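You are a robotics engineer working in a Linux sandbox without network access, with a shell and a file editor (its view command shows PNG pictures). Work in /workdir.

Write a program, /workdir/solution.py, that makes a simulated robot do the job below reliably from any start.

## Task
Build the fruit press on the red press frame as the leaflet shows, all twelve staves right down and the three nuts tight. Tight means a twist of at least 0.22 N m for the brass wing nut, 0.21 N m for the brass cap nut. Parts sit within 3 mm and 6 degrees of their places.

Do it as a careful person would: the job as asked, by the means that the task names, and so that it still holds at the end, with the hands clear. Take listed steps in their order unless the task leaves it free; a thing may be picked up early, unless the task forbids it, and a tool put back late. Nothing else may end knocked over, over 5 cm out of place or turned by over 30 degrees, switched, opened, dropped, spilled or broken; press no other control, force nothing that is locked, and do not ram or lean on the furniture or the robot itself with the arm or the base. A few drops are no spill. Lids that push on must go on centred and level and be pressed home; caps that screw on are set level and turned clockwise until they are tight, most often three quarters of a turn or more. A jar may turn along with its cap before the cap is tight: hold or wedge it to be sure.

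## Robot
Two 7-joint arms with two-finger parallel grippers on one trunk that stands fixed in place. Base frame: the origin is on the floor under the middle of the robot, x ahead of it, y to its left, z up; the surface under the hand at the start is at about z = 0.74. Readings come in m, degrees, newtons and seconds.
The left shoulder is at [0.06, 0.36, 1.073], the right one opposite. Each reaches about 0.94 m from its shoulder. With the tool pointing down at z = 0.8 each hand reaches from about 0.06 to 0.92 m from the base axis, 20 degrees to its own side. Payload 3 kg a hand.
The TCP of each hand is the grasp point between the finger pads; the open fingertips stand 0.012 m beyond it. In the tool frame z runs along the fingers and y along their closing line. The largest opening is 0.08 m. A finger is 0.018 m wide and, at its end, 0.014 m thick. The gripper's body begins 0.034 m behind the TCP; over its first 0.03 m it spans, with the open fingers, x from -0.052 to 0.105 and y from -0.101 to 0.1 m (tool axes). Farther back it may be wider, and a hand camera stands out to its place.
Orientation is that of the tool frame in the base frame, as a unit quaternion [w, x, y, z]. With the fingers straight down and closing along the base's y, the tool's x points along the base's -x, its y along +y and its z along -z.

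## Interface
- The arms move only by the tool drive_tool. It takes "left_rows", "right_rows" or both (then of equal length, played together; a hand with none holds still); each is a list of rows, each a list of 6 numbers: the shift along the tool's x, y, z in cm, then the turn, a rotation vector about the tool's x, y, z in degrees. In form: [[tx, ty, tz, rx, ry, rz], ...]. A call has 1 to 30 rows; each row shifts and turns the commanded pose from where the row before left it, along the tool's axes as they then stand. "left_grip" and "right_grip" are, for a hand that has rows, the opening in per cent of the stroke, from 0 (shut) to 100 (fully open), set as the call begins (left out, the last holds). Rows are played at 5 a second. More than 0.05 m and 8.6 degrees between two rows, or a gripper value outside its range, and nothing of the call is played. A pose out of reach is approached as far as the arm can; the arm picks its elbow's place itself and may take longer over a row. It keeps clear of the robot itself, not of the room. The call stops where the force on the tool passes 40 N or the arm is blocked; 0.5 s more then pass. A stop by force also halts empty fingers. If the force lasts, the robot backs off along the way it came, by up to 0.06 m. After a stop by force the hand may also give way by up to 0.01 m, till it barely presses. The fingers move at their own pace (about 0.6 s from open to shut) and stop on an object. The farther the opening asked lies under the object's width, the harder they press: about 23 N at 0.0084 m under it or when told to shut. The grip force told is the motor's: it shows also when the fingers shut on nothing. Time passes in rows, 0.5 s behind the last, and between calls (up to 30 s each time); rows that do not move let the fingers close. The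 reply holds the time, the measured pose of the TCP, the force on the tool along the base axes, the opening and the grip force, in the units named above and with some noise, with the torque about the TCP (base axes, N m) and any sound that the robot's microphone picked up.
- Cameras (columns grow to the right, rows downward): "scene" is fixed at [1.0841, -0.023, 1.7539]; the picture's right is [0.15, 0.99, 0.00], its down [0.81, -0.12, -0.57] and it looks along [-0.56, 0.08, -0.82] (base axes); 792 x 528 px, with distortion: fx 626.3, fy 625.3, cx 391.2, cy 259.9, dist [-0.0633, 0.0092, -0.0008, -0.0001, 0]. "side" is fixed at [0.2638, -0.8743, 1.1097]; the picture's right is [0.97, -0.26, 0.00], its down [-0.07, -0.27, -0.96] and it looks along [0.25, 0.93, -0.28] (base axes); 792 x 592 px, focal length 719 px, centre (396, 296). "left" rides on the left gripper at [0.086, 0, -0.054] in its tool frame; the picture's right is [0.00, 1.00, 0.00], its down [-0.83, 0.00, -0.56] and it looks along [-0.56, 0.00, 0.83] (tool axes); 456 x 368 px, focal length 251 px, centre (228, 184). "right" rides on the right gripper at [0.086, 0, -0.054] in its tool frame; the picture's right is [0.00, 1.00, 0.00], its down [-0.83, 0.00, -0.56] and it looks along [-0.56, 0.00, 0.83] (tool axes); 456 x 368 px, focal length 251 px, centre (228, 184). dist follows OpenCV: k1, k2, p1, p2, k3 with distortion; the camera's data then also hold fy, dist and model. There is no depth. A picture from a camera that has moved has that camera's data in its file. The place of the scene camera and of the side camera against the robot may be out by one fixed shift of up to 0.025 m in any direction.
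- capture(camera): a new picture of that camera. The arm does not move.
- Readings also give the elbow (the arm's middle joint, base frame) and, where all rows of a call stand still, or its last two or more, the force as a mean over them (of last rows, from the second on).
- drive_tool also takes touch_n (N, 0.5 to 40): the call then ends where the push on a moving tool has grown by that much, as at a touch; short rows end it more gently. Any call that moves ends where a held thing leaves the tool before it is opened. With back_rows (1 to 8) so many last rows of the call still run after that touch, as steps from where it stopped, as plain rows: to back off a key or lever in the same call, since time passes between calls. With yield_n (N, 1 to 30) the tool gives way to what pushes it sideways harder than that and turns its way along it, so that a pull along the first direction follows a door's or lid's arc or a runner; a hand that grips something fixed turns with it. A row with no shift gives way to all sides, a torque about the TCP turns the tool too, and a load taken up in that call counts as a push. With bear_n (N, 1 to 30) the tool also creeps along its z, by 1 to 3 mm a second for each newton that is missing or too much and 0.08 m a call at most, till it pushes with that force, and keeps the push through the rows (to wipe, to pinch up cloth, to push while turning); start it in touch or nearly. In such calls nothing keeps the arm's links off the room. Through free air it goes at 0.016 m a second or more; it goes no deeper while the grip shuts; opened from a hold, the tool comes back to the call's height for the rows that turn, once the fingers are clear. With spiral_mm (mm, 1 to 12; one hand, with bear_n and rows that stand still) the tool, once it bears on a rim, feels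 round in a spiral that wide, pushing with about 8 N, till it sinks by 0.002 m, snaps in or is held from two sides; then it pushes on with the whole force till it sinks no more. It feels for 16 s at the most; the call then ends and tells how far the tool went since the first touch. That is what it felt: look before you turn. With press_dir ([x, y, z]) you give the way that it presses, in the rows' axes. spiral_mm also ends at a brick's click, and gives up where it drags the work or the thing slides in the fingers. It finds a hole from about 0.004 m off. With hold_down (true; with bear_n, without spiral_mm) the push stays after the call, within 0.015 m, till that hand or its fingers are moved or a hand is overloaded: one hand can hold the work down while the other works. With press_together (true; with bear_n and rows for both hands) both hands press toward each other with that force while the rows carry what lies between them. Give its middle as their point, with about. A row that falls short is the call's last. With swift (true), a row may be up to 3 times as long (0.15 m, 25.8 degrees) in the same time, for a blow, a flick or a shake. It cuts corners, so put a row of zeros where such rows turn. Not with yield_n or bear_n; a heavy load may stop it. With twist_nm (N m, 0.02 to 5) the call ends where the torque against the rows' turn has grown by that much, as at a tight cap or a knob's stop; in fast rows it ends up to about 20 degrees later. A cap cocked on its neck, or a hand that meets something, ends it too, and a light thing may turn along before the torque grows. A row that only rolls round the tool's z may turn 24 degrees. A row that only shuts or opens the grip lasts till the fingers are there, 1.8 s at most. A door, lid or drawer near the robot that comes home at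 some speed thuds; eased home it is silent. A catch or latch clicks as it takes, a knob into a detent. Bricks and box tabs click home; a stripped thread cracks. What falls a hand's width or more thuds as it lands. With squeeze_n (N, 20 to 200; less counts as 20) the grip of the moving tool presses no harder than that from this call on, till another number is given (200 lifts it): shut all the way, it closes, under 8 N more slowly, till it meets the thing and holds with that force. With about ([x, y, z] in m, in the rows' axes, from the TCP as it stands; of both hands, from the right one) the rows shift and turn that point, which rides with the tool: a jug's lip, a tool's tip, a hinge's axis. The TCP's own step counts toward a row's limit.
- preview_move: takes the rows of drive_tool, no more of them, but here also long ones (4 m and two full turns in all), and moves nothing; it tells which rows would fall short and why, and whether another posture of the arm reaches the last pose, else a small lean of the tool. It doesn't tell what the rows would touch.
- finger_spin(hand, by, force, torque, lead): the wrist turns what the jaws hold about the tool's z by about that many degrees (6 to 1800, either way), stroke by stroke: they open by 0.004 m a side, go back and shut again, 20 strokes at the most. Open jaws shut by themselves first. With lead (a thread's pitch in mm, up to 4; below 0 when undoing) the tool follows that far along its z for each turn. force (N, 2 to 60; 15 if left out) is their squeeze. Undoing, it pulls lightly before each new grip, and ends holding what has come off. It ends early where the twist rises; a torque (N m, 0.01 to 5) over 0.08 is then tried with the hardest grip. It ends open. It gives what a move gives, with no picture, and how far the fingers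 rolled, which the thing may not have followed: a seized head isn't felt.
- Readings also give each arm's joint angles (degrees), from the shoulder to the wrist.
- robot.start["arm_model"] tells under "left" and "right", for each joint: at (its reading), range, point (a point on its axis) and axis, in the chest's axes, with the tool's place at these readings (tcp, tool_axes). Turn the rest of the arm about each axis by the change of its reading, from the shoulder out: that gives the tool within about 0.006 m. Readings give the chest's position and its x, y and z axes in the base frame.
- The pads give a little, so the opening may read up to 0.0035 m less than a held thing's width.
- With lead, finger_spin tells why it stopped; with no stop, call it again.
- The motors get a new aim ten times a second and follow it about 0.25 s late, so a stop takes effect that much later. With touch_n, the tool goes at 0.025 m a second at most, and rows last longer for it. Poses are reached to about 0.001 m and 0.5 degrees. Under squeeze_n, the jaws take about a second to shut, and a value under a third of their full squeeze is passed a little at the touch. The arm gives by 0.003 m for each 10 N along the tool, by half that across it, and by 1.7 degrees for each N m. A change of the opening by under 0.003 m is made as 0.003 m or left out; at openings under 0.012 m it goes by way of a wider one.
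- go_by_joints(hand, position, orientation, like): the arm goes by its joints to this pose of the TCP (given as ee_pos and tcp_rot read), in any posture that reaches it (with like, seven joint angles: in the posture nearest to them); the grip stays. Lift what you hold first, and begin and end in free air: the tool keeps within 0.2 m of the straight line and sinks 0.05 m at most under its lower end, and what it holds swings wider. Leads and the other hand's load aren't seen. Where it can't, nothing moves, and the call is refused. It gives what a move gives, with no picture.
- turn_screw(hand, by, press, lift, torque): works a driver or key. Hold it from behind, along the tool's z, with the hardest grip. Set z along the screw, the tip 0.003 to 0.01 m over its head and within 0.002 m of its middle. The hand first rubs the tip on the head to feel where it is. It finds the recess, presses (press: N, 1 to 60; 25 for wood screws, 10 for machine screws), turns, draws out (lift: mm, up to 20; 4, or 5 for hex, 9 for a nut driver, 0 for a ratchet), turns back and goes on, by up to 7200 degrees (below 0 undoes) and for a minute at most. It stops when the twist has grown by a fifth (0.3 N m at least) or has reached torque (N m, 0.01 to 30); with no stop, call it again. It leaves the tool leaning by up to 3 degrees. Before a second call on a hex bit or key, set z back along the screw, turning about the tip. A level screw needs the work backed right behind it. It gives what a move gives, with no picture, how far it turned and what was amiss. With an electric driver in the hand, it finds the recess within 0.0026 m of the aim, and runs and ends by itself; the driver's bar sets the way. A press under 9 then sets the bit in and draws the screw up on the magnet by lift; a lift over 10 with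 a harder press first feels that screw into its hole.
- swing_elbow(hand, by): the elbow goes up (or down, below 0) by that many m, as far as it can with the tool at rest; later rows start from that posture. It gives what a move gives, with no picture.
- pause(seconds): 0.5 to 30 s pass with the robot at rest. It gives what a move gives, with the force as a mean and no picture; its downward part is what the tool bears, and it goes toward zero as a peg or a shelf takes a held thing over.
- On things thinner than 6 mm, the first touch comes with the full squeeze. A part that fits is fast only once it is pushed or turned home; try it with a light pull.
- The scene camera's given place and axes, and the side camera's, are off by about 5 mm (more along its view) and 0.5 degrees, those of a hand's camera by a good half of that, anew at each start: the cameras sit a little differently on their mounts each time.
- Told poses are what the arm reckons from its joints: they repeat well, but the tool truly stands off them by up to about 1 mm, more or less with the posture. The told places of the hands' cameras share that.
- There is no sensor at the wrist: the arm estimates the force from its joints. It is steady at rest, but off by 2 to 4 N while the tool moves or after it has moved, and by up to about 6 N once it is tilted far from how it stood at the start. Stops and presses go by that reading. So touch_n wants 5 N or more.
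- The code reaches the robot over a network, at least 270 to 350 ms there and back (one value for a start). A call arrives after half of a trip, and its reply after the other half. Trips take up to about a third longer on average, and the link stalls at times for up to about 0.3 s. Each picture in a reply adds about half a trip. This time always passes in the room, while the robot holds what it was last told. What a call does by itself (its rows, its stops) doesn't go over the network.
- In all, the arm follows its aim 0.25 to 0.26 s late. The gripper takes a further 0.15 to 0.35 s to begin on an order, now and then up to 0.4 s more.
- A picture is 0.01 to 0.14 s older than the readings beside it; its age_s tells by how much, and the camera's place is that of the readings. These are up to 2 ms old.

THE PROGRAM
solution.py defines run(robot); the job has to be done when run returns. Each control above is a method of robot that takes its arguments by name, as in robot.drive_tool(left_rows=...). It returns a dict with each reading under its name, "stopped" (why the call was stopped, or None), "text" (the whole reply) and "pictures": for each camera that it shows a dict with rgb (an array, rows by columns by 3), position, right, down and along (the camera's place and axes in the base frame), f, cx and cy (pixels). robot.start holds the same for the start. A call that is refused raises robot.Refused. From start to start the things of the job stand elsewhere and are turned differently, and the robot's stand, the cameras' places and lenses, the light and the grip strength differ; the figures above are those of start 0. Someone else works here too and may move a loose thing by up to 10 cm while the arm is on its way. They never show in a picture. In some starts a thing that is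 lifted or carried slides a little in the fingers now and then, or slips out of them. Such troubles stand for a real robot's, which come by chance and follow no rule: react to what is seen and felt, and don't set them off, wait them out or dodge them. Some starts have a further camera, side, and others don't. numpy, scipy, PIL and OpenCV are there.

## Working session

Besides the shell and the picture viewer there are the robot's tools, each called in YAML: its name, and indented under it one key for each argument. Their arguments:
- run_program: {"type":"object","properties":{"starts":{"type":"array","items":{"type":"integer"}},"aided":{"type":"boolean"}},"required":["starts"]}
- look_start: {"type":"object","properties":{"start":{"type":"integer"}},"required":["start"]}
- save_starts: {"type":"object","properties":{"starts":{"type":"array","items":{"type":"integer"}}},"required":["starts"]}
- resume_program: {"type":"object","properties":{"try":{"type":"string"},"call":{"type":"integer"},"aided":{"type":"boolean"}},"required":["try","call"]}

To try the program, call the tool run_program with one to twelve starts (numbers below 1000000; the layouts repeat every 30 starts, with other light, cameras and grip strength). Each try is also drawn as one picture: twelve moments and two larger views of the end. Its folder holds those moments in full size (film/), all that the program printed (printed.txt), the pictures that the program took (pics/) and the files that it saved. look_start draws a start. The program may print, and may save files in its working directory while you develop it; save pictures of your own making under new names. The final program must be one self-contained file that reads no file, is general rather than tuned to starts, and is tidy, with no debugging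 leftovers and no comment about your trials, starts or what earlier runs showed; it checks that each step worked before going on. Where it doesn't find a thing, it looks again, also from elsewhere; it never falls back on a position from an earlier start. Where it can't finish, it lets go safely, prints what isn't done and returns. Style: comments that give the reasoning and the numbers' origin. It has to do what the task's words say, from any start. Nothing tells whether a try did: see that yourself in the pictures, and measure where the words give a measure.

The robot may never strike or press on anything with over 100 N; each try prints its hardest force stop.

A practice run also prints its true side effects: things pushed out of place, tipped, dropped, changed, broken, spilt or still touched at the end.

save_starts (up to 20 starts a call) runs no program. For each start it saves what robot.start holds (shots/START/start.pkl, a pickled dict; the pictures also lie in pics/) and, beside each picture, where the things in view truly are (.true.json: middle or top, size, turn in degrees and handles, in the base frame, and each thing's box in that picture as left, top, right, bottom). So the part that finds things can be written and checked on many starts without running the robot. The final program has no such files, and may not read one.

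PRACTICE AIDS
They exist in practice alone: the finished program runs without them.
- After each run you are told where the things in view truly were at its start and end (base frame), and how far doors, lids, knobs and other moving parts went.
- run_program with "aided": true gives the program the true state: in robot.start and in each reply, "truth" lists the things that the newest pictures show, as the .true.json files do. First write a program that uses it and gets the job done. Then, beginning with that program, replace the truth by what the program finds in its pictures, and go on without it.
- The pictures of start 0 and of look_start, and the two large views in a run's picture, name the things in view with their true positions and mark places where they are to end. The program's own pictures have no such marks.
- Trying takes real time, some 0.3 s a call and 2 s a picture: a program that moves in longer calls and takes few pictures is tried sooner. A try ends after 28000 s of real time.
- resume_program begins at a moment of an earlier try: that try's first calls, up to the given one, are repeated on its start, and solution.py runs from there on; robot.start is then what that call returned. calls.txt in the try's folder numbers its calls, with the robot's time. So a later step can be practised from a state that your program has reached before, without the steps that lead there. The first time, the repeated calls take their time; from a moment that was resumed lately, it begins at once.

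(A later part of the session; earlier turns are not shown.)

```bash
cd /workdir; cat src/f_grips.py; cat src/h_press.py
```

```text
# --------------------------------------------------------------------------
# Where each part belongs, and the ways to hold it.
# --------------------------------------------------------------------------

HOVER = 0.05    # from this far back, the hand's camera has a grip's place in its middle


@dataclasses.dataclass
class Grip:
    """A way to hold a part: the tool's pose in the part's frame, the part's
    width there, the opening to come with, and a price (0 for the best way)."""
    pose: np.ndarray
    width: float
    opening: float
    price: float = 0.0
    slant: bool = False     # the hand comes in along its fingers, not from above
    rough: bool = False     # the part may turn as the fingers shut
    out: np.ndarray = None  # the shift that frees the part, if it can't leave as the hand came

    def back(self, tool):
        return -tool[:3, 2] if self.slant or abs(tool[2, 1]) > 0.1 else Z

    def fits(self, gap):
        """The pads give by up to 3.5 mm."""
        return gap > 1.5 * MM if self.rough else -4 * MM < gap - self.width < 2 * MM


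def grips_from_above(x, z, yaws, width, opening, about=0.0, price=0.0, lean=0.0):
    """Grips at (x, 0, z) mm of a part, turned by about round its z. At yaw 0 the
    fingers close along y; a lean above 0 is away from the camera."""
    return [Grip(turn(Z * about) @ hand_pose((x * MM, 0, z * MM), yaw, -lean), width * MM, opening * MM, price)
            for yaw in yaws]


def finger_drop(lean):
    """How far (mm) the fingers' lowest corner is under the TCP."""
    return FINGERTIP * np.cos(np.radians(lean)) + 9 * abs(np.sin(np.radians(lean)))


@dataclasses.dataclass
class Part:
    """A kind of part: its seats on the frame, the turn after which it sits the same,
    how far (mm) over its seat it first meets something, and its grips when upright."""
    seats: list
    period: int
    entry: float
    grips: list


def on_posts(z):
    return [at_mm(0, side * POST_Y, z) for side in (1, -1)]


HEAD_SEAT = POST_SHOULDER - BAR_FOOT
PARTS = {
    # Held across the double wall of the top hoop, at one of the slots.
    "cage": Part([at_mm(z=TRAY_FLOOR) @ turn(Z * 90)], 180, PIN_TOP - TRAY_FLOOR,
                 [grip for k in range(12)
                  for grip in grips_from_above(SLOT_RADIUS, CAGE_TOP - 8, (90, -90), 15, 36, 15 + 30 * k)]),
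    "stave": Part([turn(Z * (15 + 30 * k)) @ at_mm(SLOT_RADIUS, 0, TRAY_FLOOR) for k in range(12)], 180, CAGE_TOP,
                  [grip for lean in (0, 20, -20) for grip in grips_from_above(
                      0, STAVE_LENGTH - 9, (90, -90), 10, 26, price=abs(lean) / 30, lean=lean)]),
    # By the spindle's square, best closing along the bar: the camera then sees both holes.
    "head": Part([at_mm(z=HEAD_SEAT) @ turn(Z * 90)], 180, POST_TOP - POST_SHOULDER,
                 grips_from_above(0, SQUARE_FOOT + FINGERTIP, (90, -90), 10, 34)
                 + grips_from_above(0, SQUARE_FOOT + FINGERTIP, (0, 180), 10, 34, price=1.0)),
    # The small parts are held with the fingertips just over whatever they rest on.
    "collar": Part(on_posts(HEAD_SEAT + BAR_TOP), 15, POST_TOP - HEAD_SEAT - BAR_TOP,
                   grips_from_above(0, FINGERTIP + 1, range(0, 360, 15), 24, 36)),
    "wing nut": Part(on_posts(HEAD_SEAT + BAR_TOP + COLLAR_TOP), 30, POST_TOP - HEAD_SEAT - BAR_TOP - COLLAR_TOP,
                     grips_from_above(0, FINGERTIP + 2, (0, 180), 17, 30)),
    # Across the hub's corners, between the arms; close to the robot the hand has to lean.
    "handle": Part([at_mm(z=HEAD_SEAT + SQUARE_FOOT)], 90, SPINDLE_TOP - SQUARE_FOOT,
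                   [grip for lean in (0, 15, -15) for grip in grips_from_above(
                       0, finger_drop(lean) + 1, (45, 135, 225, 315), 39.6, 56, price=abs(lean) / 30, lean=lean)]),
    "cap nut": Part([at_mm(z=HEAD_SEAT + SQUARE_FOOT + HANDLE_TOP)], 36, SPINDLE_TOP - SQUARE_FOOT - HANDLE_TOP,
                    grips_from_above(0, CAP_TOP - 3, range(0, 360, 36), 27.5, 42)),
}
SMALL = ("collar", "wing nut", "cap nut")


def grip_on_wing_tips(lean, camera):
    """For a wing nut on its side, whose y is up. The hand leans toward the nut's
    top, with its camera on that side (1) or on the other one (-1). The fingers'
    lowest corner all but touches the table, and the tips come as far inside both
    of its edges as that allows."""
    cos, sin = np.cos(np.radians(lean)), np.sin(np.radians(lean))
    along, under = -(cos * Y + sin * Z), cos * Z - sin * Y
    inside = (HUB_RADIUS - 0.3) / (cos + sin)
    place = WING_TIP_Z * Z - (FINGERTIP - inside) * along - (9 - inside) * under
    return Grip(from_axes(camera * under, np.cross(along, camera * under), along, place * MM), 0.0412, 0.054)


# At the table the hand can lean 20 degrees toward its camera and 48 away from it.
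# Swung from one to the other, it raises a lying wing nut by 68 degrees. Let go on
# its foot's rim, the nut drops the last 22 by itself: it would tip back from 42.
RAISING_GRIPS = [grip_on_wing_tips(20, 1), grip_on_wing_tips(48, -1)]

# Where a large part can be pinched when it has fallen: the place, the line along which the
# fingers shut, and the width. A rod is given by its own line instead, and pinched across it.
FLATS = {"stave": [(Z * z, line, width) for z in (12, 35, 60, 85, 108) for line, width in ((X, 10), (Y, 26))],
         "cage": [(point + Z * z, unit(point), 15) for point in ring(SLOT_RADIUS, 0, 12, 15) for z in (7, 79)]}
RODS = {"handle": [(line * far + Z * 6, line, 12.4) for line in (X, -X, Y, -Y) for far in (30, 45)],
        "head": [(Z * z, Z, 14) for z in (95, 112)]}


def pinches(thing):
    """Grips on a large part as it lies, at any lean that keeps the hand off the part. The
    place is in the pads' middle, or else 4 mm from the fingers' lowest corner."""
    matrix, grips = thing.pose[:3, :3], []
    places = [(point, matrix @ line, width) for point, line, width in FLATS.get(thing.kind, [])]
    places += [(point, np.cross(matrix @ line, Z), width) for point, line, width in RODS.get(thing.kind, [])]
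    for (point, line, width), side, lean, shallow in itertools.product(
            places, (1, -1), (0, 20, -20, 36, -36, 44, -44, 50, -50, 56, -56), (False, True)):
        if norm(line) < 0.2 or abs(line[2]) > 0.7:
            continue
        line = side * unit(line)
        down = unit(line[2] * line - Z)
        sink = at_mm(z=4 - finger_drop(lean)) @ turn(Y * lean) if shallow else turn(Y * lean) @ at_mm(z=-3)
        tool = from_axes(np.cross(line, down), line, down, apply(thing.pose, point * MM)) @ sink
        opening = (width + 16) * MM
        hand = apply(tool, np.vstack([hand_skin(1), finger_skin(round(opening, 3))]))
        if clearance(hand, 0.0, [thing], 3 * MM) > 2 * MM:
            price = 0.2 + 0.15 * shallow + abs(lean) / 300 + abs(line[2]) / 2
            grips.append(Grip(inv(thing.pose) @ tool, width * MM, opening, price, True))
    return grips


@functools.lru_cache(maxsize=8)
def rough_grips(kind, up):
    """Every other way, aslant or by the pads' corners, to get hold of a small part whose
    own direction up points upward: those where the pads meet its widest spot squarely."""
    rest = np.eye(4)
    rest[:3, :3] = Rotation.align_vectors([Z], [up])[0].as_matrix()
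    outline = apply(rest, np.vstack([SHAPES[kind].points, SHAPES[kind].corners()]))
    under = np.r_[(outline.min(axis=0) + outline.max(axis=0))[:2] / 2, outline[:, 2].min()]
    rest, outline, grips = shift(*-under) @ rest, outline - under, []
    for yaw, lean, rise, ahead in itertools.product(range(0, 360, 10), (0, -10, 10, -20, 20, 34, 48), (1, 5, 12),
                                                    (0, -4, 4, -8, 8, -12, 12, -17, 17)):
        tool = turn(Z * yaw) @ hand_pose((ahead * MM, 0, (finger_drop(lean) + rise) * MM), 0, -lean)
        x, y, z = apply(inv(tool), outline).T / MM
        depth = np.minimum(8.7 - np.abs(x), np.minimum(11.0 - z, z + 5.5))      # inside the pads' outline
        near = depth > -3
        if not near.any():
            continue
        ends = [near & (y > y[near].max() - 0.25), near & (y < y[near].min() + 0.25)]
        margin, width = min(depth[end].max() for end in ends), np.ptp(y[near])
        skew = max(max(values[a].min() - values[b].max() for a, b in (ends, ends[::-1])) for values in (x, z))
        if margin > 1.2 and skew < 0.25 * width and width > 3:
            pose = inv(rest) @ tool @ at_mm(y=(y.min() + y.max()) / 2)
            price = float(0.3 + 0.8 * ramp(margin, 4, 1) + abs(lean) / 200 + ramp(skew, 0, 0.5 * width))
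            grips += [Grip(pose, width * MM, (np.ptp(y) + 6) * MM, price + 0.1 * slant, slant, True)
                      for slant in ((False, True) if lean > 10 else (False,))]
    return grips


def all_grips(thing):
    """Every way to get hold of a part as it lies."""
    grips = RAISING_GRIPS if thing.on_its_side else PARTS[thing.kind].grips
    return grips + (rough_grips(thing.kind, tuple(np.round(thing.pose[2, :3], 2))) if thing.kind in SMALL else pinches(thing))


@functools.cache
def hand_drops():
    """For each lean of the hand: the lean, the way up in the tool's frame, and how high the TCP
    has to be so that the fingers clear the table by 1 mm and the rest of the hand by 4."""
    leans = np.arange(-54, 55, 2)
    ups = np.array([hand_pose(Z, 0, -lean)[2, :3] for lean in leans])
    return leans, ups, np.maximum((finger_drop(leans) + 1) * MM, 4 * MM - (hand_skin(1) @ ups.T).min(axis=0))


def landing(kind, hold):
    """How a part in the hand is best put on the table at the origin: the price of what then
    remains to be done (0 once it will stand, 1 for each further swing), and its pose.
    A stave stands only if it is plumb; the other parts right themselves from 22 degrees."""
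    leans, ups, drops = hand_drops()
    heights = apply(hold, shape_skin(SHAPES[kind])) @ ups.T
    aloft = np.maximum(0, drops + heights.min(axis=0))
    tilts = np.degrees(np.arccos(np.clip(ups @ hold[:3, 2], -1, 1)))
    tilts = np.minimum(tilts, 180 - tilts) if kind in REVERSIBLE else tilts
    prices = np.where(tilts < (3 if kind == "stave" else 23), tilts / (130 if kind in SMALL else 30),
                      0.8 + (tilts > 115) + np.abs(tilts - 90) / 150 + np.ptp(heights, axis=0) / 0.3 * (kind == "cage"))
    best = np.argmin(prices + np.abs(leans) / 110 * (prices < 0.8) + np.abs(leans) / 300 * (prices >= 0.8)
                     + aloft / 0.01 + 9 * (aloft > 0.005))
    pose = hand_pose(Z, 0, -leans[best]) @ hold
    if tilts[best] < 3:
        up = np.sign(pose[2, 2]) * pose[:3, 2]
        pose = turn(np.degrees(np.cross(up, Z))) @ pose
    put = Thing(kind, pose)
    return prices[best] + aloft[best] / 0.01, shift(*-put.middle[:2], aloft[best] - put.skin[:, 2].min()) @ pose


# --------------------------------------------------------------------------
# The leaflet's steps.
# --------------------------------------------------------------------------

# All three threads have a lead of 1.25 mm, and a nut takes hold 7.7 mm over its seat.
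LEAD, NUT_RISE = 1.25 * MM / 360, 7.7 * MM
SEATING = NUT_RISE / LEAD       # degrees from there to the seat
TIGHT = {"wing nut": 0.22, "cap nut": 0.21}
TWIST_NOISE = 0.085             # N m: the arm's estimate scatters by this from move to move
# A weak grip slips round the smooth cap nut at about the mark. Under that twist the nut
# creeps on, 0.4 degrees a second for each N m, and holds 0.025 N m more for each degree:
# so it gains a hundredth in each step, as a step lasts a good second.
CREEP = 0.01


class Press(Hands):
    def build(self):
        if not self.attempt(self.survey):
            return
        self.give_seats()
        for later, kinds in ((("cage", "stave"), ("cage", "stave")),
                             (("head",), ("head", "collar", "wing nut", "handle", "cap nut"))):
            self.attempt(self.clear_away, later)
            for kind in kinds:
                # A part that can't be got at now may be once its like are out of the way.
                waiting = self.all_of(kind)
                for _ in range(2):
                    waiting = [thing for thing in waiting
                               if not self.attempt(self.screw_on if kind in TIGHT else self.put_in, thing)]
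                if waiting:
                    return

    def attempt(self, step, *arguments):
        """Does a step, and tells whether it got done. After trouble it lets
        go, looks round and begins the step anew, unless it is stuck again."""
        patience = 8
        while patience > 0:
            try:
                step(*arguments)
                save(self)  #DEV
                return True
            except Trouble as trouble:
                print(f"Trouble: {trouble}.")
                say('TROUBLE', str(trouble)[:200])  #DEV
                save(self)  #DEV
                patience -= 4 if isinstance(trouble, Stuck) else 1
            self.missed += self.trying
            self.trying = []
            with contextlib.suppress(Trouble):
                self.let_go()
            with contextlib.suppress(Trouble):
                if self.frame:
                    self.review()
            save(self)  #DEV
        return False

    def give_seats(self):
        """Like parts share out their seats so that the ways are short, and within one arm's reach."""
        def way(start, end):
            stretch = min(max(arm.stretch(start), arm.stretch(end)) for arm in self.arms)
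            return norm(end - start) ** 2 + 100 * max(0.0, stretch - REACH + 0.05) ** 2

        for kind, part in PARTS.items():
            things, seats = self.all_of(kind), [self.frame.pose @ seat for seat in part.seats]
            ways = [[way(thing.middle, place_of(seat)) for seat in seats] for thing in things]
            for k, seat in zip(*optimize.linear_sum_assignment(ways)):
                things[k].seat = seats[seat]

    def clear_away(self, kinds):
        """Sets out the small parts that will be hard to get at once these kinds are built in."""
        for thing in [thing for kind in SMALL for thing in self.all_of(kind, "loose")]:
            for _ in range(4):
                later = self.effort(thing, [Thing(other.kind, other.seat) if other.kind in kinds else other
                                            for other in self.others(thing)])
                plan = later > DEAR and self.effort(thing, self.others(thing)) < later - 0.2 and self.plan_setting_out(thing)
                say('clear?', thing.kind, f'later {later:.2f}', plan and round(plan.first, 2))  #DEV
                if not plan:
                    break
                self.set_out(thing, plan)

    def inspect(self, arm, thing, poses, state):
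        """Looks whether a thing that was let go is at one of the poses, within the
        3 mm that the job allows; if not, it counts as lost."""
        view, others = arm.look(), self.others(thing)
        seen = match_edges(thing.kind, [view], others, poses, 0.004, 2)
        off = norm(place_of(seen.pose) - place_of(poses[0]))
        say('inspect', thing.kind, mmdeg(inv(poses[0]) @ seen.pose), f'e{seen.edges:.2f} c{seen.colour:.2f}')  #DEV
        if seen.rating < RATING_FOUND or off > 0.003:
            thing.state = "lost"
            raise Trouble(f"the {thing.kind} is not in its place")
        thing.pose, thing.state = flat(*place_of(poses[0]), yaw_of(seen.pose)), state

    def fell_in(self, thing):
        """Whether a part turns out to be in a free seat of its kind; if so, it keeps that one."""
        for other in self.all_of(thing.kind, "loose"):
            off = inv(other.seat) @ thing.pose
            if norm(place_of(off)) < 0.003 and tilt_of(off) < 5 and abs(wrap(yaw_of(off), PARTS[thing.kind].period)) < 8:
                thing.seat, other.seat, thing.state = other.seat, thing.seat, "built in"
                return True
        return False

    def put_in(self, thing):
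        if thing.state == "lost":
            self.search(thing)
        if self.fell_in(thing):
            return
        plan = self.take(thing)
        self.fit_in(plan.arm, plan.goal)
        self.release(plan.arm)
        self.inspect(plan.arm, thing, [plan.goal], "built in")

    # ---- the nuts

    def screw_on(self, nut):
        if nut.state == "lost":
            self.search(nut)
        if nut.arm and norm(place_of(nut.pose) - place_of(self.nut_pose(nut, 0))) < 0.005:
            nut.state = "started"
        if nut.state == "loose":
            self.start_nut(nut)
        self.tighten(nut)

    def start_nut(self, nut):
        """Sets a nut on its stud and turns it under light pressure till it holds."""
        plan = self.take(nut)
        arm, goal = plan.arm, plan.goal
        for _ in range(3):
            # The wrist winds back beforehand, so that the first stroke is a long one.
            self.travel(arm, lifted(goal @ inv(arm.hold), PARTS[nut.kind].entry * MM + 0.025))
            goal = goal @ turn(Z * -arm.roll(10 - arm.roll_room(-1)))
            seat = self.fit_in(arm, goal, NUT_RISE)
            turned = arm.roll(min(235.0, arm.roll_room()), 8.5, bear_n=5)
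            # A light pull: a nut that has taken hold keeps the hand from rising.
            low = arm.pose[2, 3]
            arm.slide(0.007 * Z, 0.001, touch_n=7)
            risen = arm.pose[2, 3] - low
            say('started', nut.kind, f'turned {turned:.0f} z {(low - seat[2, 3] + arm.hold[2, 3] * -1) / MM:.2f} risen {risen / MM:.2f}', arm.force, arm.stopped)  #DEV
            if arm.stopped and risen < 0.004:
                nut.state, nut.seat, nut.arm, nut.turned, nut.twists = "started", seat, arm, turned, []
                self.release(arm, 0.02)
                return
        raise Trouble(f"the {nut.kind} does not take its thread")

    def nut_pose(self, nut, yaw):
        return flat(*place_of(nut.seat), yaw) @ shift(z=max(0.0, NUT_RISE - nut.turned * LEAD))

    def grip_nut(self, arm, nut):
        """Shuts the fingers on a nut, with the TCP put back on the stud's axis first."""
        grip = PARTS[nut.kind].grips[0]
        nut.pose = self.nut_pose(nut, yaw_of(arm.pose @ FINGERS_DOWN))
        arm.follow(between(arm.pose, nut.pose @ grip.pose, 0.005), touch_n=TOUCH if arm.pose[2, 3] > nut.pose[2, 3] + 0.03 else None)
        arm.set_grip(0.0)
        if not grip.fits(arm.gap):
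            raise Trouble(f"the {nut.kind} could not be gripped on its stud")

    def tighten(self, nut):
        """Runs a nut down in long strokes, then in short steps till the twist is
        surely over what is asked."""
        arm, grip = nut.arm, PARTS[nut.kind].grips[0]
        period, wide = (180, 0.056) if nut.kind == "wing nut" else (36, 0.04)
        self.travel(arm, lifted(self.nut_pose(nut, yaw_of(arm.pose @ FINGERS_DOWN)) @ grip.pose, HOVER), wide)
        yaws = yaw_of(arm.pose @ FINGERS_DOWN) + np.arange(-period / 2, period / 2, 9)
        self.inspect(arm, nut, [self.nut_pose(nut, yaw) for yaw in yaws], "started")
        arm.roll(-wrap(yaw_of(nut.pose) - yaw_of(arm.pose @ FINGERS_DOWN), period))
        self.grip_nut(arm, nut)
        while not self.is_tight(nut):
            if len(nut.twists) > 400:
                raise Trouble(f"the {nut.kind} does not get tight")
            if arm.roll_room() < 10:
                arm.set_grip(wide)
                arm.roll(-(arm.roll_room(-1) // period) * period, 24.0)
                self.grip_nut(arm, nut)
            far = SEATING - 220 - nut.turned
            early = bool(nut.twists) and nut.twists[-1][1] > 0.45
            if far < 10 or early:
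                nut.turned += arm.roll(6.0, rest=0)
            else:
                nut.turned += arm.roll(min(far, arm.roll_room()), twist_nm=0.6)
            nut.twists.append((nut.turned, arm.torque[2]))
            say(f'turn {nut.turned:.0f} T {arm.torque[2]:.2f} F', arm.force, arm.gap, arm.stopped)  #DEV
            if abs(nut.turned - SEATING + 220) < 5: save(self)  #DEV
        self.release(arm, 0.012)
        yaws = yaw_of(arm.pose @ FINGERS_DOWN) + np.arange(-period / 2, period / 2, 9)
        self.inspect(arm, nut, [self.nut_pose(nut, yaw) for yaw in yaws], "built in")

    def is_tight(self, nut):
        """Whether the last readings of the twist, less those of the nut running free
        and less three times their scatter, make 1.4 times the mark."""
        free = [twist for turned, twist in nut.twists[:-1] if turned < SEATING - 80]
        if len(free) < 3:
            return False
        counts = np.arange(1, len(nut.twists) + 1)
        means = np.cumsum([twist for _, twist in nut.twists[::-1]]) / counts - np.mean(free)
        sure = means - 3 * TWIST_NOISE * np.sqrt(1 / counts + 1 / len(free))
        return bool((sure * (1 + CREEP * counts) > 1.4 * TIGHT[nut.kind]).any())


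def run(robot):
    press = Press(robot)
    press = begin(robot, Press)  #DEV
    press.build()
    for arm in press.arms:
        with contextlib.suppress(Trouble):
            press.park(arm)
    left = [thing.kind for thing in press.things if thing.state not in ("fixed", "built in")]
    if left or len(press.all_of("cap nut", "built in")) < 1:
        print("Not done:", ", ".join(left) or "the whole press")
    else:
        print("The press is built.")
```

```bash
cd /workdir; cat src/g_hands.py
```

```text
# --------------------------------------------------------------------------
# Taking a part up, setting it down and fitting it in.
# --------------------------------------------------------------------------

DEAR = 1.0      # a grip of this price comes within 3 mm of something, or near a joint's end


@dataclasses.dataclass
class Plan:
    arm: Arm
    grip: Grip
    goal: np.ndarray
    first: float        # the price of taking the part
    total: float        # and of putting it at its goal as well


class Hands(Bench):
    def __init__(self, robot):
        super().__init__(robot)
        self.trying = []        # the tool's pose in the grip that is being tried
        self.missed = []        # and in those that ended in trouble

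    # ---- planning

    def price(self, arm, pose, gap, things, back=Z, out=None):
        """What a pose of the hand costs, come to along back and from high above, and left by
        the shift out: 0 if it is easy, 1 or so near a joint's end or an obstacle, or infinite."""
        skin = apply(pose, np.vstack([arm.skin, finger_skin(round(gap, 3))]))
        # A few of the hand's points rule most poses out at little cost.
        if pose[2, 2] > -0.45 or skin[:, 2].min() < self.table - MM or any(
                clearance(skin[::every], 0.0, things, MM) < 0.5 * MM for every in (11, 1)):
            return np.inf
        start = arm.natural(pose)
        if start is None:
            return np.inf
        across = ramp(arm.sign * (self.frame.pose[1, 3] - pose[1, 3]), 0.05, 0.35)
        tried = sum(norm(place_of(pose) - place_of(other)) < 0.02 and norm(rotvec_of(inv(pose) @ other)) < 20
                    for other in self.missed)
        price = 0.6 * (across + tried) + (0.2 * abs(start[6] - arm.limits[6].mean()) + 0.4 * abs(start[4])) / 180
        # Each way is traced up to the height at which a stave passes over the posts.
        room, slack = 0.008, arm.slack(start)
        highs = np.arange(0.04, max(0.05, self.table + 0.33 - pose[2, 3]), 0.04)
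        for way in [HOVER * back] + ([] if out is None else [out]):
            joints = start
            for move in [way * share for share in np.linspace(0, 1, int(norm(way) / 0.015) + 2)] + [way + high * Z for high in highs]:
                station = shift(*move) @ pose
                joints = arm.solve(station, joints, 8)
                slack = min(slack, arm.slack(joints) + 4)
                if slack < 6:
                    return np.inf
                room = clearance(*arm.balls(station, joints, gap, False), things, room)
                if room < 0.5 * MM:
                    return np.inf
        return float(price + ramp(slack, 25, 6) + 2 * ramp(room, 0.008, 0.0) ** 2)

    def passes(self, thing, things, *ways):
        """Whether a thing can be shifted by these ways in turn without running into the others."""
        skin = thing.skin
        least = min(clearance(skin, 0.0, things, 2 * MM), 2 * MM) - MM
        for way in ways:
            if clearance(np.vstack(np.linspace(skin, skin + way, int(norm(way) / 0.005) + 2)), 0.0, things, 2 * MM) < least:
                return False
            skin = skin + way
        return True

    def ways_out(self, thing, things):
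        """The shortest few shifts that free a part, if it can't be lifted straight up."""
        if thing.kind == "stave" and 3 < tilt_of(thing.pose) < 40:      # it may lean in a slot
            return [0.04 * thing.pose[:3, 2]]
        if self.passes(thing, things, 0.2 * Z):
            return []
        ways = (way for far in (10, 20, 40, 70, 100) for rise in (3, far) for way in ring(far, rise) * MM)
        return list(itertools.islice((way for way in ways if self.passes(thing, things, way, 0.2 * Z)), 3))

    def picks(self, thing, grips, things):
        """Yields (price, arm, grip) for the ways to take a thing, the cheap ones first.
        Dear grips are only worked out when the cheaper ones are used up."""
        ways, waiting = self.ways_out(thing, things), []
        if ways and all(grip.out is None for grip in grips):
            # Failing all else the part is just pulled, and may work itself free.
            grips = ([dataclasses.replace(grip, out=way) for grip in grips for way in ways]
                     + [dataclasses.replace(grip, price=grip.price + 2 * DEAR) for grip in grips])
        for grip in sorted(grips, key=lambda grip: grip.price):
            while waiting and waiting[0][0] < grip.price + 0.3:
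                yield waiting.pop(0)
            tool = thing.pose @ grip.pose
            for arm in self.arms:
                price = grip.price + self.price(arm, tool, grip.opening, things, grip.back(tool), grip.out)
                if price < np.inf:
                    waiting.append((price + 0.15 * (arm is not self.active), arm, grip))
            waiting.sort(key=lambda pick: pick[0])
        yield from waiting

    def effort(self, thing, things):
        """The price of taking a thing from among these things, in whatever way."""
        return next(self.picks(thing, all_grips(thing), things), [np.inf])[0]

    def plan(self, thing, grips, goals_for):
        """A cheap choice of arm, grip and goal, or None. goals_for(grip) gives poses with their prices."""
        things, known, best = self.others(thing), {}, None
        for first, arm, grip in self.picks(thing, grips, things):
            if (best and (first > best.total or len(known) > 120)) or len(known) > 1500:
                break
            for goal, extra in goals_for(grip):
                tool = goal @ grip.pose
                key = arm.side, grip.slant, tuple(np.round(tool, 3).ravel())
                if key not in known:
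                    known[key] = self.price(arm, tool, grip.width + 0.01, things, grip.back(tool), HOVER * Z if grip.slant else None)
                if first + known[key] + extra < (best.total if best else np.inf):
                    best = Plan(arm, grip, goal, first, first + known[key] + extra)
        return best

    def free_spots(self, thing):
        """Bare places beyond the racks, two on each side, from which an arm can take
        the thing to its seat. The table's edge is 0.25 m before the frame."""
        able = [arm for arm in self.arms if arm.stretch(place_of(thing.seat)) < REACH]
        radius, spots = norm(np.ptp(thing.shape.bounds(), axis=0)) / 2, []
        for side in (1, -1):
            rated = []
            for x, y in itertools.product(np.arange(-0.17, 0.14, 0.05), (0.33, 0.38, 0.43, 0.48, 0.53)):
                place = apply(self.frame.pose, (x, side * y, 0))
                room = clearance(np.array([place + 0.005 * Z]), 0.0, self.others(thing), radius + 0.09)
                # An arm is most at ease 0.45 m from its shoulder.
                strain = min((abs(arm.stretch(place) - 0.45) for arm in able), default=1.0)
                if (room > radius + 0.01 and x - radius > -0.22 and strain < REACH - 0.47
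                        and (norm(place - thing.middle) > 0.06 or not thing.upright)):
                    rated.append((0.3 * strain - room + 0.1 * y, place))
            spots += [place for _, place in sorted(rated, key=lambda item: item[0])[:2]]
        return spots

    def plan_setting_out(self, thing):
        """A plan that puts a part on a bare place, where it is easily taken again,
        and swings it toward upright on the way."""
        spots, others = self.free_spots(thing), self.others(thing)
        now = 0.8 * (not thing.upright) + (tilt_of(thing.pose) > 115)
        grips = []
        for grip in all_grips(thing):
            left = landing(thing.kind, inv(grip.pose))[0]
            grips.append(dataclasses.replace(grip, price=grip.price + left + 0.3 * (grip.rough and left < now)))

        @functools.cache
        def next_swing(k, heading):
            """A part put on its side is taken again by a hand that leans over its top."""
            tool = hand_pose(spots[k] + 0.04 * Z, heading, -48)
            return min(1.0, *(self.price(arm, tool, 0.04, others, -tool[:3, 2]) for arm in self.arms))

        def goals_for(grip):
            left, pose = landing(thing.kind, inv(grip.pose))
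            for k, yaw in itertools.product(range(len(spots)), range(0, 360, 45)):
                goal = flat(*spots[k], yaw) @ pose
                heading = 15 * round(np.degrees(np.arctan2(goal[1, 2], goal[0, 2])) / 15)
                yield goal, (left >= 0.8 and next_swing(k, heading)) + 0.3 * norm(spots[k] - thing.middle)

        return self.plan(thing, grips, goals_for)

    def plan_pushing(self, thing):
        """A plan that pushes a part with the shut fingers to where there is more room over it."""
        things, skin, grips = self.others(thing), thing.skin, []

        def room(way):
            over = thing.middle + way + np.outer((0.04, 0.08, 0.14, 0.2), Z)
            return np.mean([clearance(point[None], 0.0, things, 0.13) for point in over])

        headings = np.arange(0, 360, 90 if thing.kind == "stave" else 30)
        for heading in headings + np.degrees(np.arctan2(thing.pose[1, 2], thing.pose[0, 2])):
            along, ways = turn(Z * heading)[:3, 0], []
            for far in np.arange(0.02, 0.15, 0.02):
                if not self.passes(thing, things, MM * Z, far * along) or thing.middle[0] + far * along[0] < self.frame.pose[0, 3] - 0.19:
                    break
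                ways += [(room(far * along) - room(0 * along), far)]
            depths = (skin - thing.middle) @ along
            rear = thing.middle + depths.min() * along
            rear[2] = max(self.table, skin[depths < depths.min() + 0.01, 2].min())
            for (gain, far), yaw, lean in itertools.product(ways, (0, 90, 180, 270), (0, -20, 20, 34, 48)):
                tool = hand_pose(rear + (finger_drop(lean) + 1.5) * MM * Z, heading + yaw, -lean)
                fingers = apply(tool, finger_skin(0.0))
                gap = ((fingers[fingers[:, 2] < skin[:, 2].max() + 0.003] - rear) @ along).max(initial=0.0) + 0.004
                if gain > 0.008:
                    grips.append(Grip(inv(thing.pose) @ shift(*-gap * along) @ tool, 0.0, 0.0, 3 - 30 * gain + 2 * far + abs(lean) / 200,
                                      slant=lean > 20, out=(far + 0.004) * along))
        for price, arm, grip in self.picks(thing, grips, things):
            return Plan(arm, grip, shift(*grip.out - 0.004 * unit(grip.out)) @ thing.pose, price, price)
        return None

    # ---- taking

    def take(self, thing):
        """Gets a part into a hand, held so that it can go to its seat; gives the plan. A part
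        that lies badly is first set out, and one that can't be gripped is first pushed."""
        part = PARTS[thing.kind]
        goals = [(thing.seat @ turn(Z * yaw), 0.0) for yaw in range(0, 360, part.period)]
        for _ in range(12):
            plan = self.plan(thing, part.grips, lambda grip: goals)
            if plan and plan.first < (DEAR if thing.kind in SMALL or not thing.upright else 3 * DEAR):
                detour = None
            else:
                detour = self.plan_setting_out(thing)
            if plan and not (detour and detour.first + 0.3 < plan.first):
                if self.pick(thing, plan):
                    return plan
            elif not (detour and detour.first < 3.5 * DEAR) and (push := self.plan_pushing(thing)):
                self.push(thing, push)
            elif detour:
                self.set_out(thing, detour)
            else:
                raise Stuck(f"no hand can take the {thing.kind} to its seat")
        raise Trouble(f"the {thing.kind} could not be got ready")

    def approach(self, thing, plan):
        """Looks from close by, then brings the fingers to the thing; False if it is not
        where the plan had it, so that a new plan is needed."""
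        arm, grip = plan.arm, plan.grip
        planned = thing.pose @ grip.pose
        self.trying = [planned]
        say('pick' if grip.opening else 'push', thing.kind, arm.side, f'{plan.first:.2f}/{plan.total:.2f} rough {grip.rough} slant {grip.slant} lean {180 - tilt_of(planned):.0f} yaw {yaw_of(planned @ FINGERS_DOWN):.0f} -> {yaw_of(plan.goal @ grip.pose @ FINGERS_DOWN):.0f} tilt {tilt_of(thing.pose):.0f} -> {tilt_of(plan.goal):.0f}', '' if grip.out is None else grip.out / MM)  #DEV
        self.travel(arm, shift(*grip.back(planned) * HOVER) @ planned, grip.opening)
        view, before = arm.look(), thing.pose
        if view.share(thing, self.others(thing)) > 0.3 and not self.spot(thing, [view], 0.15):
            self.search(thing)
            return False
        # A part that looks the same after a turn may have been sighted turned; only its place counts then.
        tool = thing.pose @ grip.pose
        if thing.kind == "collar" and tilt_of(inv(before) @ thing.pose) < 8:
            thing.pose = shift(*(place_of(thing.pose) - place_of(before))) @ before
            tool = thing.pose @ grip.pose
        moved, back = inv(planned) @ tool, grip.back(tool)
        if (norm(place_of(moved)) > 0.006 or norm(rotvec_of(moved)) > 8
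                or self.price(arm, tool, grip.opening, self.others(thing), back, grip.out) > plan.first + DEAR):
            return False
        arm.follow(between(arm.pose, shift(*back * 0.03) @ tool, 0.01, 4.0), rest=1)
        arm.follow(between(arm.pose, tool, 0.005), touch_n=TOUCH)
        if norm(place_of(inv(arm.pose) @ tool)) > 0.002:
            say('missed', place_of(inv(arm.pose) @ tool) / MM, arm.force, arm.stopped)  #DEV
            arm.slide(back * HOVER, 0.012)
            raise Trouble(f"the fingers met something on their way to the {thing.kind}")
        return True

    def pick(self, thing, plan):
        """Grips a thing and lifts it; False if a new plan is needed."""
        if not self.approach(thing, plan):
            return False
        arm, grip = plan.arm, plan.grip
        miss, back = place_of(inv(arm.pose) @ thing.pose @ grip.pose), grip.back(arm.pose)
        arm.set_grip(0.0)
        say('grasp', miss / MM, 'gap', arm.gap, f'of {grip.width:.4f}', arm.force, arm.reply[arm.side + '_grasp_force'])  #DEV
        if not grip.fits(arm.gap):
            arm.set_grip(grip.opening)
            arm.slide(back * HOVER, 0.012)
            raise Trouble(f"the {thing.kind} could not be gripped")
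        # The shutting fingers have centred the part between them.
        arm.load, arm.hold, arm.held_gap = thing, shift(miss[0], 0, miss[2]) @ inv(grip.pose), arm.gap
        thing.home = thing.pose
        if grip.out is not None:
            arm.slide(grip.out, 0.006, rest=1)
        else:
            arm.slide(back * (HOVER if grip.slant else 0.03), 0.012, rest=0)
        return True

    def push(self, thing, plan):
        if self.approach(thing, plan):
            arm = plan.arm
            arm.slide(plan.grip.out, 0.005, touch_n=TOUCH)
            say('pushed', arm.force, arm.stopped)  #DEV
            arm.slide(-0.004 * unit(plan.grip.out), rest=0)
            arm.slide(HOVER * Z, 0.012)
            self.missed += self.trying
            thing.pose = plan.goal
            self.search(thing)

    def check_hold(self, arm, view):
        """Measures how the load sits in the fingers, and tells how far that has
        changed. It can slide along the pads and turn between them, but hardly
        move in other ways."""
        thing, camera, fingers = arm.load, inv(arm.mount), view.blockers([])

        def fitted(hold):
            fit = Fit([(view, thing.shape, lambda x: camera @ nudge(x) @ hold, fingers)],
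                      (2.0, 0.7, 1.0, 1.5, 3.0, 2.0), (4, 3, 2, 1.5))
            return fit.match, nudge(fit.x) @ hold

        match, hold = fitted(arm.hold)
        first = match  #DEV
        offsets, tried = lattice(0.012, 0, 0.015, step=0.7 * MM), []
        for pitch in sorted({*range(-30, 31, 3), *range(-9, 10)}):
            turned = turn(Y * pitch) @ hold
            total, count = view.scan(thing.shape, camera @ turned, offsets @ camera[:3, :3].T, fingers)
            tried.append((total.max() / (count + 10), shift(*offsets[total.argmax()]) @ turned))
        slid = max((fitted(start) for _, start in sorted(tried, key=lambda item: -item[0])[:4]), key=lambda item: item[0])
        if slid[0] > match + 0.05:
            match, hold = slid
        change = hold @ inv(arm.hold)
        say('hold', thing.kind, mmdeg(change), f'match {first:.2f} {match:.2f} gap {arm.gap}')  #DEV
        arm.hold, thing.pose = hold, arm.pose @ hold
        return norm(place_of(change)) + norm(rotvec_of(change)) * MM

    # ---- putting down

    def release(self, arm, clearance_each_side=0.006, back=Z):
        arm.load = None
        arm.set_grip(min(STROKE, arm.gap + 2 * clearance_each_side))
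        arm.slide(HOVER * back, 0.015)

    def set_down(self, arm, goal, back=Z):
        """Lets the load go at a pose on the table or in a rack."""
        thing, tool = arm.load, goal @ inv(arm.hold)
        self.travel(arm, lifted(tool, HOVER))
        arm.follow(between(arm.pose, lifted(tool, 0.02), 0.01) + between(lifted(tool, 0.02), lifted(tool, 0.5 * MM), 0.004), touch_n=TOUCH)
        say('set down', mmdeg(inv(tool) @ arm.pose)[:3], arm.force, arm.stopped)  #DEV
        if arm.pose[2, 3] - tool[2, 3] > 0.012:
            raise Trouble(f"something is in the way of the {thing.kind}")
        self.release(arm, 0.009, back)

    def set_out(self, thing, plan):
        """Takes a part to its bare place. There a look shows how it sits in the fingers by now."""
        if not self.pick(thing, plan):
            return
        arm, grip = plan.arm, plan.grip
        spot = plan.goal @ inv(landing(thing.kind, inv(grip.pose))[1])
        self.travel(arm, lifted(plan.goal @ grip.pose, HOVER))
        self.check_hold(arm, arm.look())
        left, pose = landing(thing.kind, arm.hold)
        say('landing', round(left, 2), f'tilt {tilt_of(pose):.0f} lean {180 - tilt_of(pose @ inv(arm.hold)):.0f}')  #DEV
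        self.set_down(arm, spot @ pose, grip.back(spot @ pose @ inv(arm.hold)))
        if thing.kind in REVERSIBLE and tilt_of(thing.pose) > 90:
            thing.pose = thing.upended()
        if left < 0.8:
            thing.pose = flat(*thing.pose[:2, 3], self.table, yaw_of(thing.pose))
        if not self.spot(thing, [arm.look()], 0.08):
            self.search(thing)

    # ---- fitting in

    def aim(self, view, thing):
        """Where the thing's seat is in the picture that also shows the thing: the
        errors of camera and arm are then the same for both, and drop out."""
        guide = {"cage": self.frame, "head": self.frame, "stave": self.all_of("cage")[0]}.get(thing.kind)
        hiding = self.others(guide)
        if guide is None:
            guide = Thing("stud", lifted(thing.seat, PARTS[thing.kind].entry * MM))
            hiding = [other for other in hiding if other.kind not in ("frame", "head")]
        fit = Fit([(view, guide.shape, lambda x: inv(view.camera) @ at_mm(*x) @ guide.pose, view.blockers(hiding))],
                  (1.5, 1.5, 0.4))
        say('aim', fit.x, fit.doubt, round(fit.match, 2), fit.count)  #DEV
        return at_mm(*fit.x[:2]) if fit.match > 0.4 and fit.count > 15 else np.eye(4)

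    def lower(self, arm, goal):
        """Lowers the load till it bears on something; tells how far over goal that is.
        A stop comes 0.25 s late, so it goes slowly where it may meet something, and it
        aims 10 mm too deep, since the arm gives before it feels the touch."""
        height, entry, rows = (arm.load.pose[2, 3] - goal[2, 3]) / MM, PARTS[arm.load.kind].entry, []
        while height > -10:
            step = 5.0 if 8 < height < entry - 4 else 1.8
            rows.append([*(arm.pose[2, :3] * -step / 10), 0, 0, 0])
            height -= step
        arm.drive(rows + [STILL], touch_n=TOUCH)
        say('lowered', mmdeg(inv(goal) @ arm.load.pose), arm.force, arm.stopped)  #DEV
        return arm.load.pose[2, 3] - goal[2, 3]

    def fit_in(self, arm, goal, proud=0.0):
        """Brings the load over goal and lowers it till it stands proud of that by
        no more than given. Gives the goal as the arm has found it."""
        thing = arm.load
        entry = PARTS[thing.kind].entry * MM
        # From 25 mm over the entry the camera sees in under the load. A stave waits
        # 15 mm further out, where its foot shows against the tray, not against wood.
        aside = 0.015 * unit((place_of(goal) - place_of(self.frame.pose))[:2]) if thing.kind == "stave" else (0, 0)
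        for tries in range(5):
            self.travel(arm, shift(*aside, entry + 0.025) @ goal @ inv(arm.hold))
            view = arm.look()
            if self.check_hold(arm, view) > 0.008:
                continue
            found = self.aim(view, thing) @ goal
            tool = found @ inv(arm.hold)
            arm.follow(between(arm.pose, lifted(tool, entry + 0.02), 0.008, 2.0)
                       + between(lifted(tool, entry + 0.02), lifted(tool, entry + 0.005), 0.008))
            short = self.lower(arm, lifted(found, proud))
            if short > 0.0025 and tries:
                arm.drive([STILL] * 3, bear_n=8, spiral_mm=3)
                say('spiral', mmdeg(inv(found) @ thing.pose), arm.stopped)  #DEV
                short = self.lower(arm, lifted(found, proud))
            # It may seem too deep if it has been pushed up between the fingers.
            if -0.008 < short < 0.0025:
                return found
            arm.slide((found[2, 3] + entry + 0.025 - thing.pose[2, 3]) * Z, 0.008)
        raise Trouble(f"the {thing.kind} does not go into its place")

    def let_go(self):
        """After trouble: a loose load goes back where it came from, or failing that
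        straight down, and the hand rises clear."""
        arm = self.active
        if arm is None:
            return
        if arm.load and arm.load.state == "loose":
            thing = arm.load
            try:
                self.set_down(arm, thing.home)
                thing.pose = thing.home
            except Trouble:
                if arm.load:
                    arm.slide((self.table - thing.skin[:, 2].min()) * Z, 0.005, touch_n=TOUCH)
                    thing.state = "lost"
        self.release(arm)
```

```bash
cd /workdir; cat dev/dry.py; cat dev/lib.py; grep -n "def plan_setting_out" -A32 dev/src_ctx5/g_hands.py; tail -30 /tmp/dry8.txt
```

```text
"""dry.py layouts...: kinematic dry run of the planning (no vision, no contact)"""
exec(open('/workdir/dev/lib.py').read())
LOG=[]
def say(*a): LOG.append(' '.join(map(str,a)))
def save(s): pass
class Fake:
    class Refused(Exception): pass
    def __init__(s,n): s.start=dict(fake(n).start); s.t=0
    def drive_tool(s,**k):
        side='left' if 'left_rows' in k else 'right';a=s.shop.arms[side=='right'];r=dict(a.reply);pose,q=a.pose,a.joints;r['stopped']=None
        for w in k[side+'_rows']:
            assert norm(w[:3])<=5 and (norm(w[3:])<=8.6 or (norm(w[:5])==0 and abs(w[5])<=24)),w
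            pose=pose@shift(*np.array(w[:3])/100)@turn(w[3:]);q2=a.solve(pose,q,10,.1)
            if q2 is None or a.slack(q2)<0: LOG.append(f'!! joint end {side} {q2} {place_of(pose)}')
            q=q if q2 is None else q2;s.t+=.2
            if 'touch_n' not in k and norm(w)>0:
                O=[t for t in s.shop.others(a.load) if t is not s.shop.target]
                c=[(clearance(*a.balls(pose,q,a.gap,False),[t],.001),t.kind) for t in O]
                if min(c)[0]<0: LOG.append(f'!! hits {min(c)} {side} {place_of(pose)}')
        s.t+=.85
        x,y,z,w=Rotation.from_matrix(pose[:3,:3]).as_quat();r[side+'_tcp_rot']=[w,x,y,z];r[side+'_ee_pos']=place_of(pose);r[side+'_joint angles']=q
        if side+'_grip' in k: r[side+'_finger_gap']=k[side+'_grip']*.0008 or s.shop.width
        return r
class V:
    def share(s,*a): return 1
Arm.look=lambda s:V()
class Dry(Press):
    target=None
    def survey(s): pass
    def review(s): pass
    def spot(s,*a): return True
    def check_hold(s,*a): return 0
    def aim(s,*a): return np.eye(4)
    def approach(s,t,p): s.width=p.grip.width;s.target=t;return Press.approach(s,t,p)
    def search(s,t,*a): t.state='loose'
    def lower(s,arm,goal): arm.slide(-(arm.load.pose[2,3]-goal[2,3])*Z,touch_n=10);return 0
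    def inspect(s,arm,t,poses,state): t.pose,t.state=poses[0],state
    def screw_on(s,t): s.put_in(t)
    def attempt(s,f,*a):
        try: f(*a);return True
        except Trouble as e:
            LOG.append(f'!! TROUBLE {e} {a and hasattr(a[0],"pose") and (a[0].middle-place_of(s.frame.pose))*1000}')
            for arm in s.arms: arm.load=None
            if hasattr(a[0],'pose'): a[0].pose=a[0].seat;a[0].state='built in'
            return True
if __name__=='__main__':
  for n in map(int,sys.argv[1:]):
    LOG.clear();t0=time.time();r=Fake(n);s=r.shop=Dry(r);s.things=layout(n).things;s.frame=s.things[2]
    for t in s.things:
        if t.kind=='leaflet': t.state='fixed'
    s.build()
    picks=[l for l in LOG if l.startswith('pick')]
    print(n,f'cpu {time.time()-t0:.0f} sim {r.t:.0f} picks {len(picks)}',*[ '|'.join(l.split()[1:2]+[w for w in l.split() if '/' in w]+l.split('lean')[1].split()[:1]+['R']*('rough True' in l)+['S']*('slant True' in l)) for l in picks if 'rough True' in l or float(l.split('/')[0].split()[-1])>.8 or float(l.split('/')[1].split()[0])>2.6],*list(dict.fromkeys(l for l in LOG if l.startswith('!!')))[:4],flush=True)
    open(f'/tmp/dry{n}.txt','w').write('\n'.join(LOG))
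import pickle,sys,glob,time,os,json
for _f in sorted(glob.glob('/workdir/src/[a-z]_*.py')): exec(compile(open(_f).read(),_f,'exec'))
np.set_printoptions(precision=3,suppress=True,linewidth=200)
class R: pass
def fake(s):
    r=R();r.start=pickle.load(open(f'/workdir/shots/{s%30}/start.pkl','rb'));return r
def survey(d):
    c,out,truth=pickle.load(open(d+'/views.pkl','rb'));r=fake(int(d.split('start')[-1]));arms={h:Arm(r,h) for h in('left','right')};vs=[]
    for h,pose,gap,pic in out:
        a=arms[h];a.pose=pose;a.gap=gap;vs.append(View(pic,a))
    return c,arms,vs,truth
def row(ims):
    h=max(i.shape[0] for i in ims);return np.hstack([cv2.copyMakeBorder(i,0,h-i.shape[0],0,4,0) for i in ims])
def col(ims):
    w=max(i.shape[1] for i in ims);return np.vstack([cv2.copyMakeBorder(i,0,4,0,w-i.shape[1],0) for i in ims])
def grid(ims,n): return col([row(ims[k:k+n]) for k in range(0,len(ims),n)])
def draw(v,things,at=None,size=None,scale=2,fingers=False,text='',block=None,gamma=1,dot=8):
    size=size or v.image.shape[1::-1]
    o=np.zeros(2) if at is None else np.round(v.pixels(apply(inv(v.camera),at))-np.array(size)/2)
    im=cv2.warpAffine(v.image[...,::-1].copy(),np.array([[scale,0,-o[0]*scale],[0,scale,-o[1]*scale]],float),(int(size[0]*scale),int(size[1]*scale)),flags=cv2.INTER_CUBIC)
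    im=(255*(np.clip(im,0,255)/255.)**gamma).astype('u1');B=v.blockers(things if block is None else block)
    for sh,T in v.blockers(things)[0 if fingers else 1:]:
        P,_=v.edges(sh,T,B if sh is not v.fingers else [])
        for q in (v.pixels(apply(T,P))-o)*scale: cv2.circle(im,tuple(int(a) for a in np.round(q*8)),dot,(0,255,0),-1,cv2.LINE_AA,3)
    cv2.putText(im,text,(2,14),0,.45,(0,255,255),1);return im
def loadview(run,n):
    d=pickle.load(open(f'/workdir/runs/{run}/view{n:04d}.pkl','rb'));a=Arm(fake(int(run.split('start')[-1])),d['side']);a.pose,a.gap,a.mount,a.hold=d['tool'],d['gap'],d['mount'],d['hold']
    things=[Thing(*t) for t in d['things']];a.load=None if d['load'] is None else things[d['load']]
    return View(d['pic'],a),things
def views(run): return [int(f[-8:-4]) for f in sorted(glob.glob(f'/workdir/runs/{run}/view0*.pkl'))]
def mmdeg(T): return np.r_[place_of(T)/MM,rotvec_of(T)]
def say(*a): print(*a)
def loadstate(run,n=None):
    f=sorted(glob.glob(f'/workdir/runs/{run}*/state*.pkl'))[-1] if n is None else glob.glob(f'/workdir/runs/{run}*/state{n:04d}.pkl')[0]
    d=pickle.load(open(f,'rb'));r=R();r.start=d['start'];shop=Press(r);shop.things=[]
    for t in d['things']:
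        o=Thing(t['kind'],t['pose']); t.pop('rating',0); o.__dict__.update(t); shop.things.append(o)
    shop.frame=shop.things[d['frame']]; shop.table=d['table']; shop.active=shop.arms[d['active']=='right']
    for a,(m,h,l,r) in zip(shop.arms,d['arms']):
        a.mount,a.hold,a.load=m,h,None if l is None else shop.things[l]; a.read(r)
    return shop
def blame(s,arm,pose,gap,thing,lifts=(0,.02,.05)):
    q=arm.natural(pose)
    if q is None: return 'reach'
    P,r=arm.balls(pose,q,gap,False);c=[(round(min(clearance(P+l*Z,r,[t]) for l in lifts)*1000,1),t.kind) for t in s.others(thing)]
    return sorted(c)[:2],round(arm.slack(q)),round(((P[:,2]-r).min()-s.table)*1000,1)
def layout(n):
    s=Press(fake(n));s.things=[Thing(*t) for t in pickle.load(open('/workdir/dev/layouts.pkl','rb'))[n] if t[1][0,3]>.05];s.frame=s.things[2];return s
def advance(s,stage):
    cage,head=s.all_of('cage')[0],s.all_of('head')[0]
    if stage>=1: cage.pose=s.frame.pose@at_mm(z=45)@turn(Z*90)
    if stage>=2:
        for k,t in enumerate(s.all_of('stave')): t.pose=cage.pose@turn(Z*(15+30*k))@at_mm(x=66)
    if stage>=3: head.pose=s.frame.pose@at_mm(z=142)@turn(Z*90)
def table_of(T): return Thing('surround',[t for t in T if t.kind=='frame'][0].pose,'fixed')
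def surveyed(run):
    n=int(sorted(glob.glob(f'/workdir/runs/{run}/state*.pkl'))[0][-8:-4]);s=loadstate(run,n);V=[loadview(run,k)[0] for k in views(run) if k<=n]
    for v in V: v.arm.mount=s.arms[v.arm.side=='right'].mount
    return s,V
108:    def plan_setting_out(self, thing):
109-        """A plan that puts a part on a bare place, where it is easily taken again;
110-        a lying wing nut is raised on the way if it can be."""
111-        spots = [flat(*spot, yaw) for spot in self.free_spots(thing) for yaw in range(0, 360, 45)]
112-        plans = [] if thing.upright else [self.plan(thing, proper_grips(thing), [spot @ NEARLY_STANDING for spot in spots])]
113-        if not any(plan and plan.first < DEAR for plan in plans):
114-            goals = [spot @ shift(*-thing.middle[:2], -self.table) @ thing.pose for spot in spots]
115-            goals = [goal for goal in goals if thing.upright or next(
116-                self.picks(Thing(thing.kind, goal), proper_grips(thing), self.others(thing)), [np.inf])[0] < 0.6 * DEAR]
117-            plans.append(self.plan(thing, rough_grips(thing.kind, thing.upright) or proper_grips(thing), goals))
118-        return min(filter(None, plans), key=lambda plan: plan.first, default=None)
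119-
120-    # ---- taking
121-
122-    def take(self, thing):
123-        """Gets a part into a hand, held so that it can go to its seat; gives the plan."""
124-        part = PARTS[thing.kind]
125-        goals = [thing.seat @ turn(Z * yaw) for yaw in range(0, 360, part.period)]
126-        for _ in range(8):
127-            plan = self.plan(thing, part.grips, goals) if thing.upright else None
128-            if plan is None or (thing.kind in SMALL and plan.first > DEAR):
129-                detour = self.plan_setting_out(thing)
130-                if detour and not (plan and plan.first < detour.first + 0.3):
131-                    self.set_out(thing, detour)
132-                    continue
133-            if plan is None:
134-                raise Trouble(f"no hand can take the {thing.kind} to its seat")
135-            if self.pick(thing, plan):
136-                return plan
137-        raise Trouble(f"the {thing.kind} could not be got ready")
138-
139-    def pick(self, thing, plan):
140-        """Looks from close by, then grips and lifts; False if the thing is not where
grasp [ 0. -0.  0.] gap 0.03633380994984124 of 0.0363 [0. 0. 0.] 0.0
landing 0.82 tilt 90 lean 0
set down [-0.  -0.  -0.5] [0. 0. 0.] None
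pick wing nut right 1.16/1.23 rough True slant False lean 0 yaw 45 -> 45 tilt 90 -> 90 
grasp [-0. -0.  0.] gap 0.03633380994984124 of 0.0363 [0. 0. 0.] 0.0
landing 0.82 tilt 90 lean 0
set down [-0.   0.  -0.5] [0. 0. 0.] None
pick wing nut right 1.16/1.23 rough True slant False lean 0 yaw 45 -> 45 tilt 90 -> 90 
grasp [ 0. -0.  0.] gap 0.03633380994984124 of 0.0363 [0. 0. 0.] 0.0
landing 0.82 tilt 90 lean 0
set down [-0.  -0.  -0.5] [0. 0. 0.] None
pick wing nut right 1.16/1.23 rough True slant False lean 0 yaw 45 -> 45 tilt 90 -> 90 
grasp [-0. -0.  0.] gap 0.03633380994984124 of 0.0363 [0. 0. 0.] 0.0
landing 0.82 tilt 90 lean 0
set down [-0.   0.  -0.5] [0. 0. 0.] None
pick wing nut right 1.16/1.23 rough True slant False lean 0 yaw 45 -> 45 tilt 90 -> 90 
grasp [ 0. -0.  0.] gap 0.03633380994984124 of 0.0363 [0. 0. 0.] 0.0
landing 0.82 tilt 90 lean 0
set down [-0.  -0.  -0.5] [0. 0. 0.] None
!! TROUBLE the wing nut could not be got ready [ -70.    -330.       8.971]
pick wing nut right 0.75/1.00 rough False slant False lean 48 yaw 59 -> 45 tilt 90 -> 22 
grasp [ 0. -0. -0.] gap 0.0412 of 0.0412 [0. 0. 0.] 0.0
landing 0.17 tilt 22 lean 20
set down [-0.171 -0.    -0.47 ] [0. 0. 0.] None
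pick wing nut right 0.10/1.38 rough False slant False lean 0 yaw 135 -> 90 tilt 0 -> 0 
grasp [-0. -0. -0.] gap 0.017 of 0.0170 [0. 0. 0.] 0.0
pick handle left 0.26/0.30 rough False slant False lean 0 yaw -51 -> -45 tilt 0 -> 0 
grasp [ 0.  0. -0.] gap 0.0396 of 0.0396 [0. 0. 0.] 0.0
pick cap nut right 0.16/0.17 rough False slant False lean 0 yaw 33 -> 72 tilt 0 -> 0 
grasp [ 0. -0.  0.] gap 0.0275 of 0.0275 [0. 0. 0.] 0.0
```

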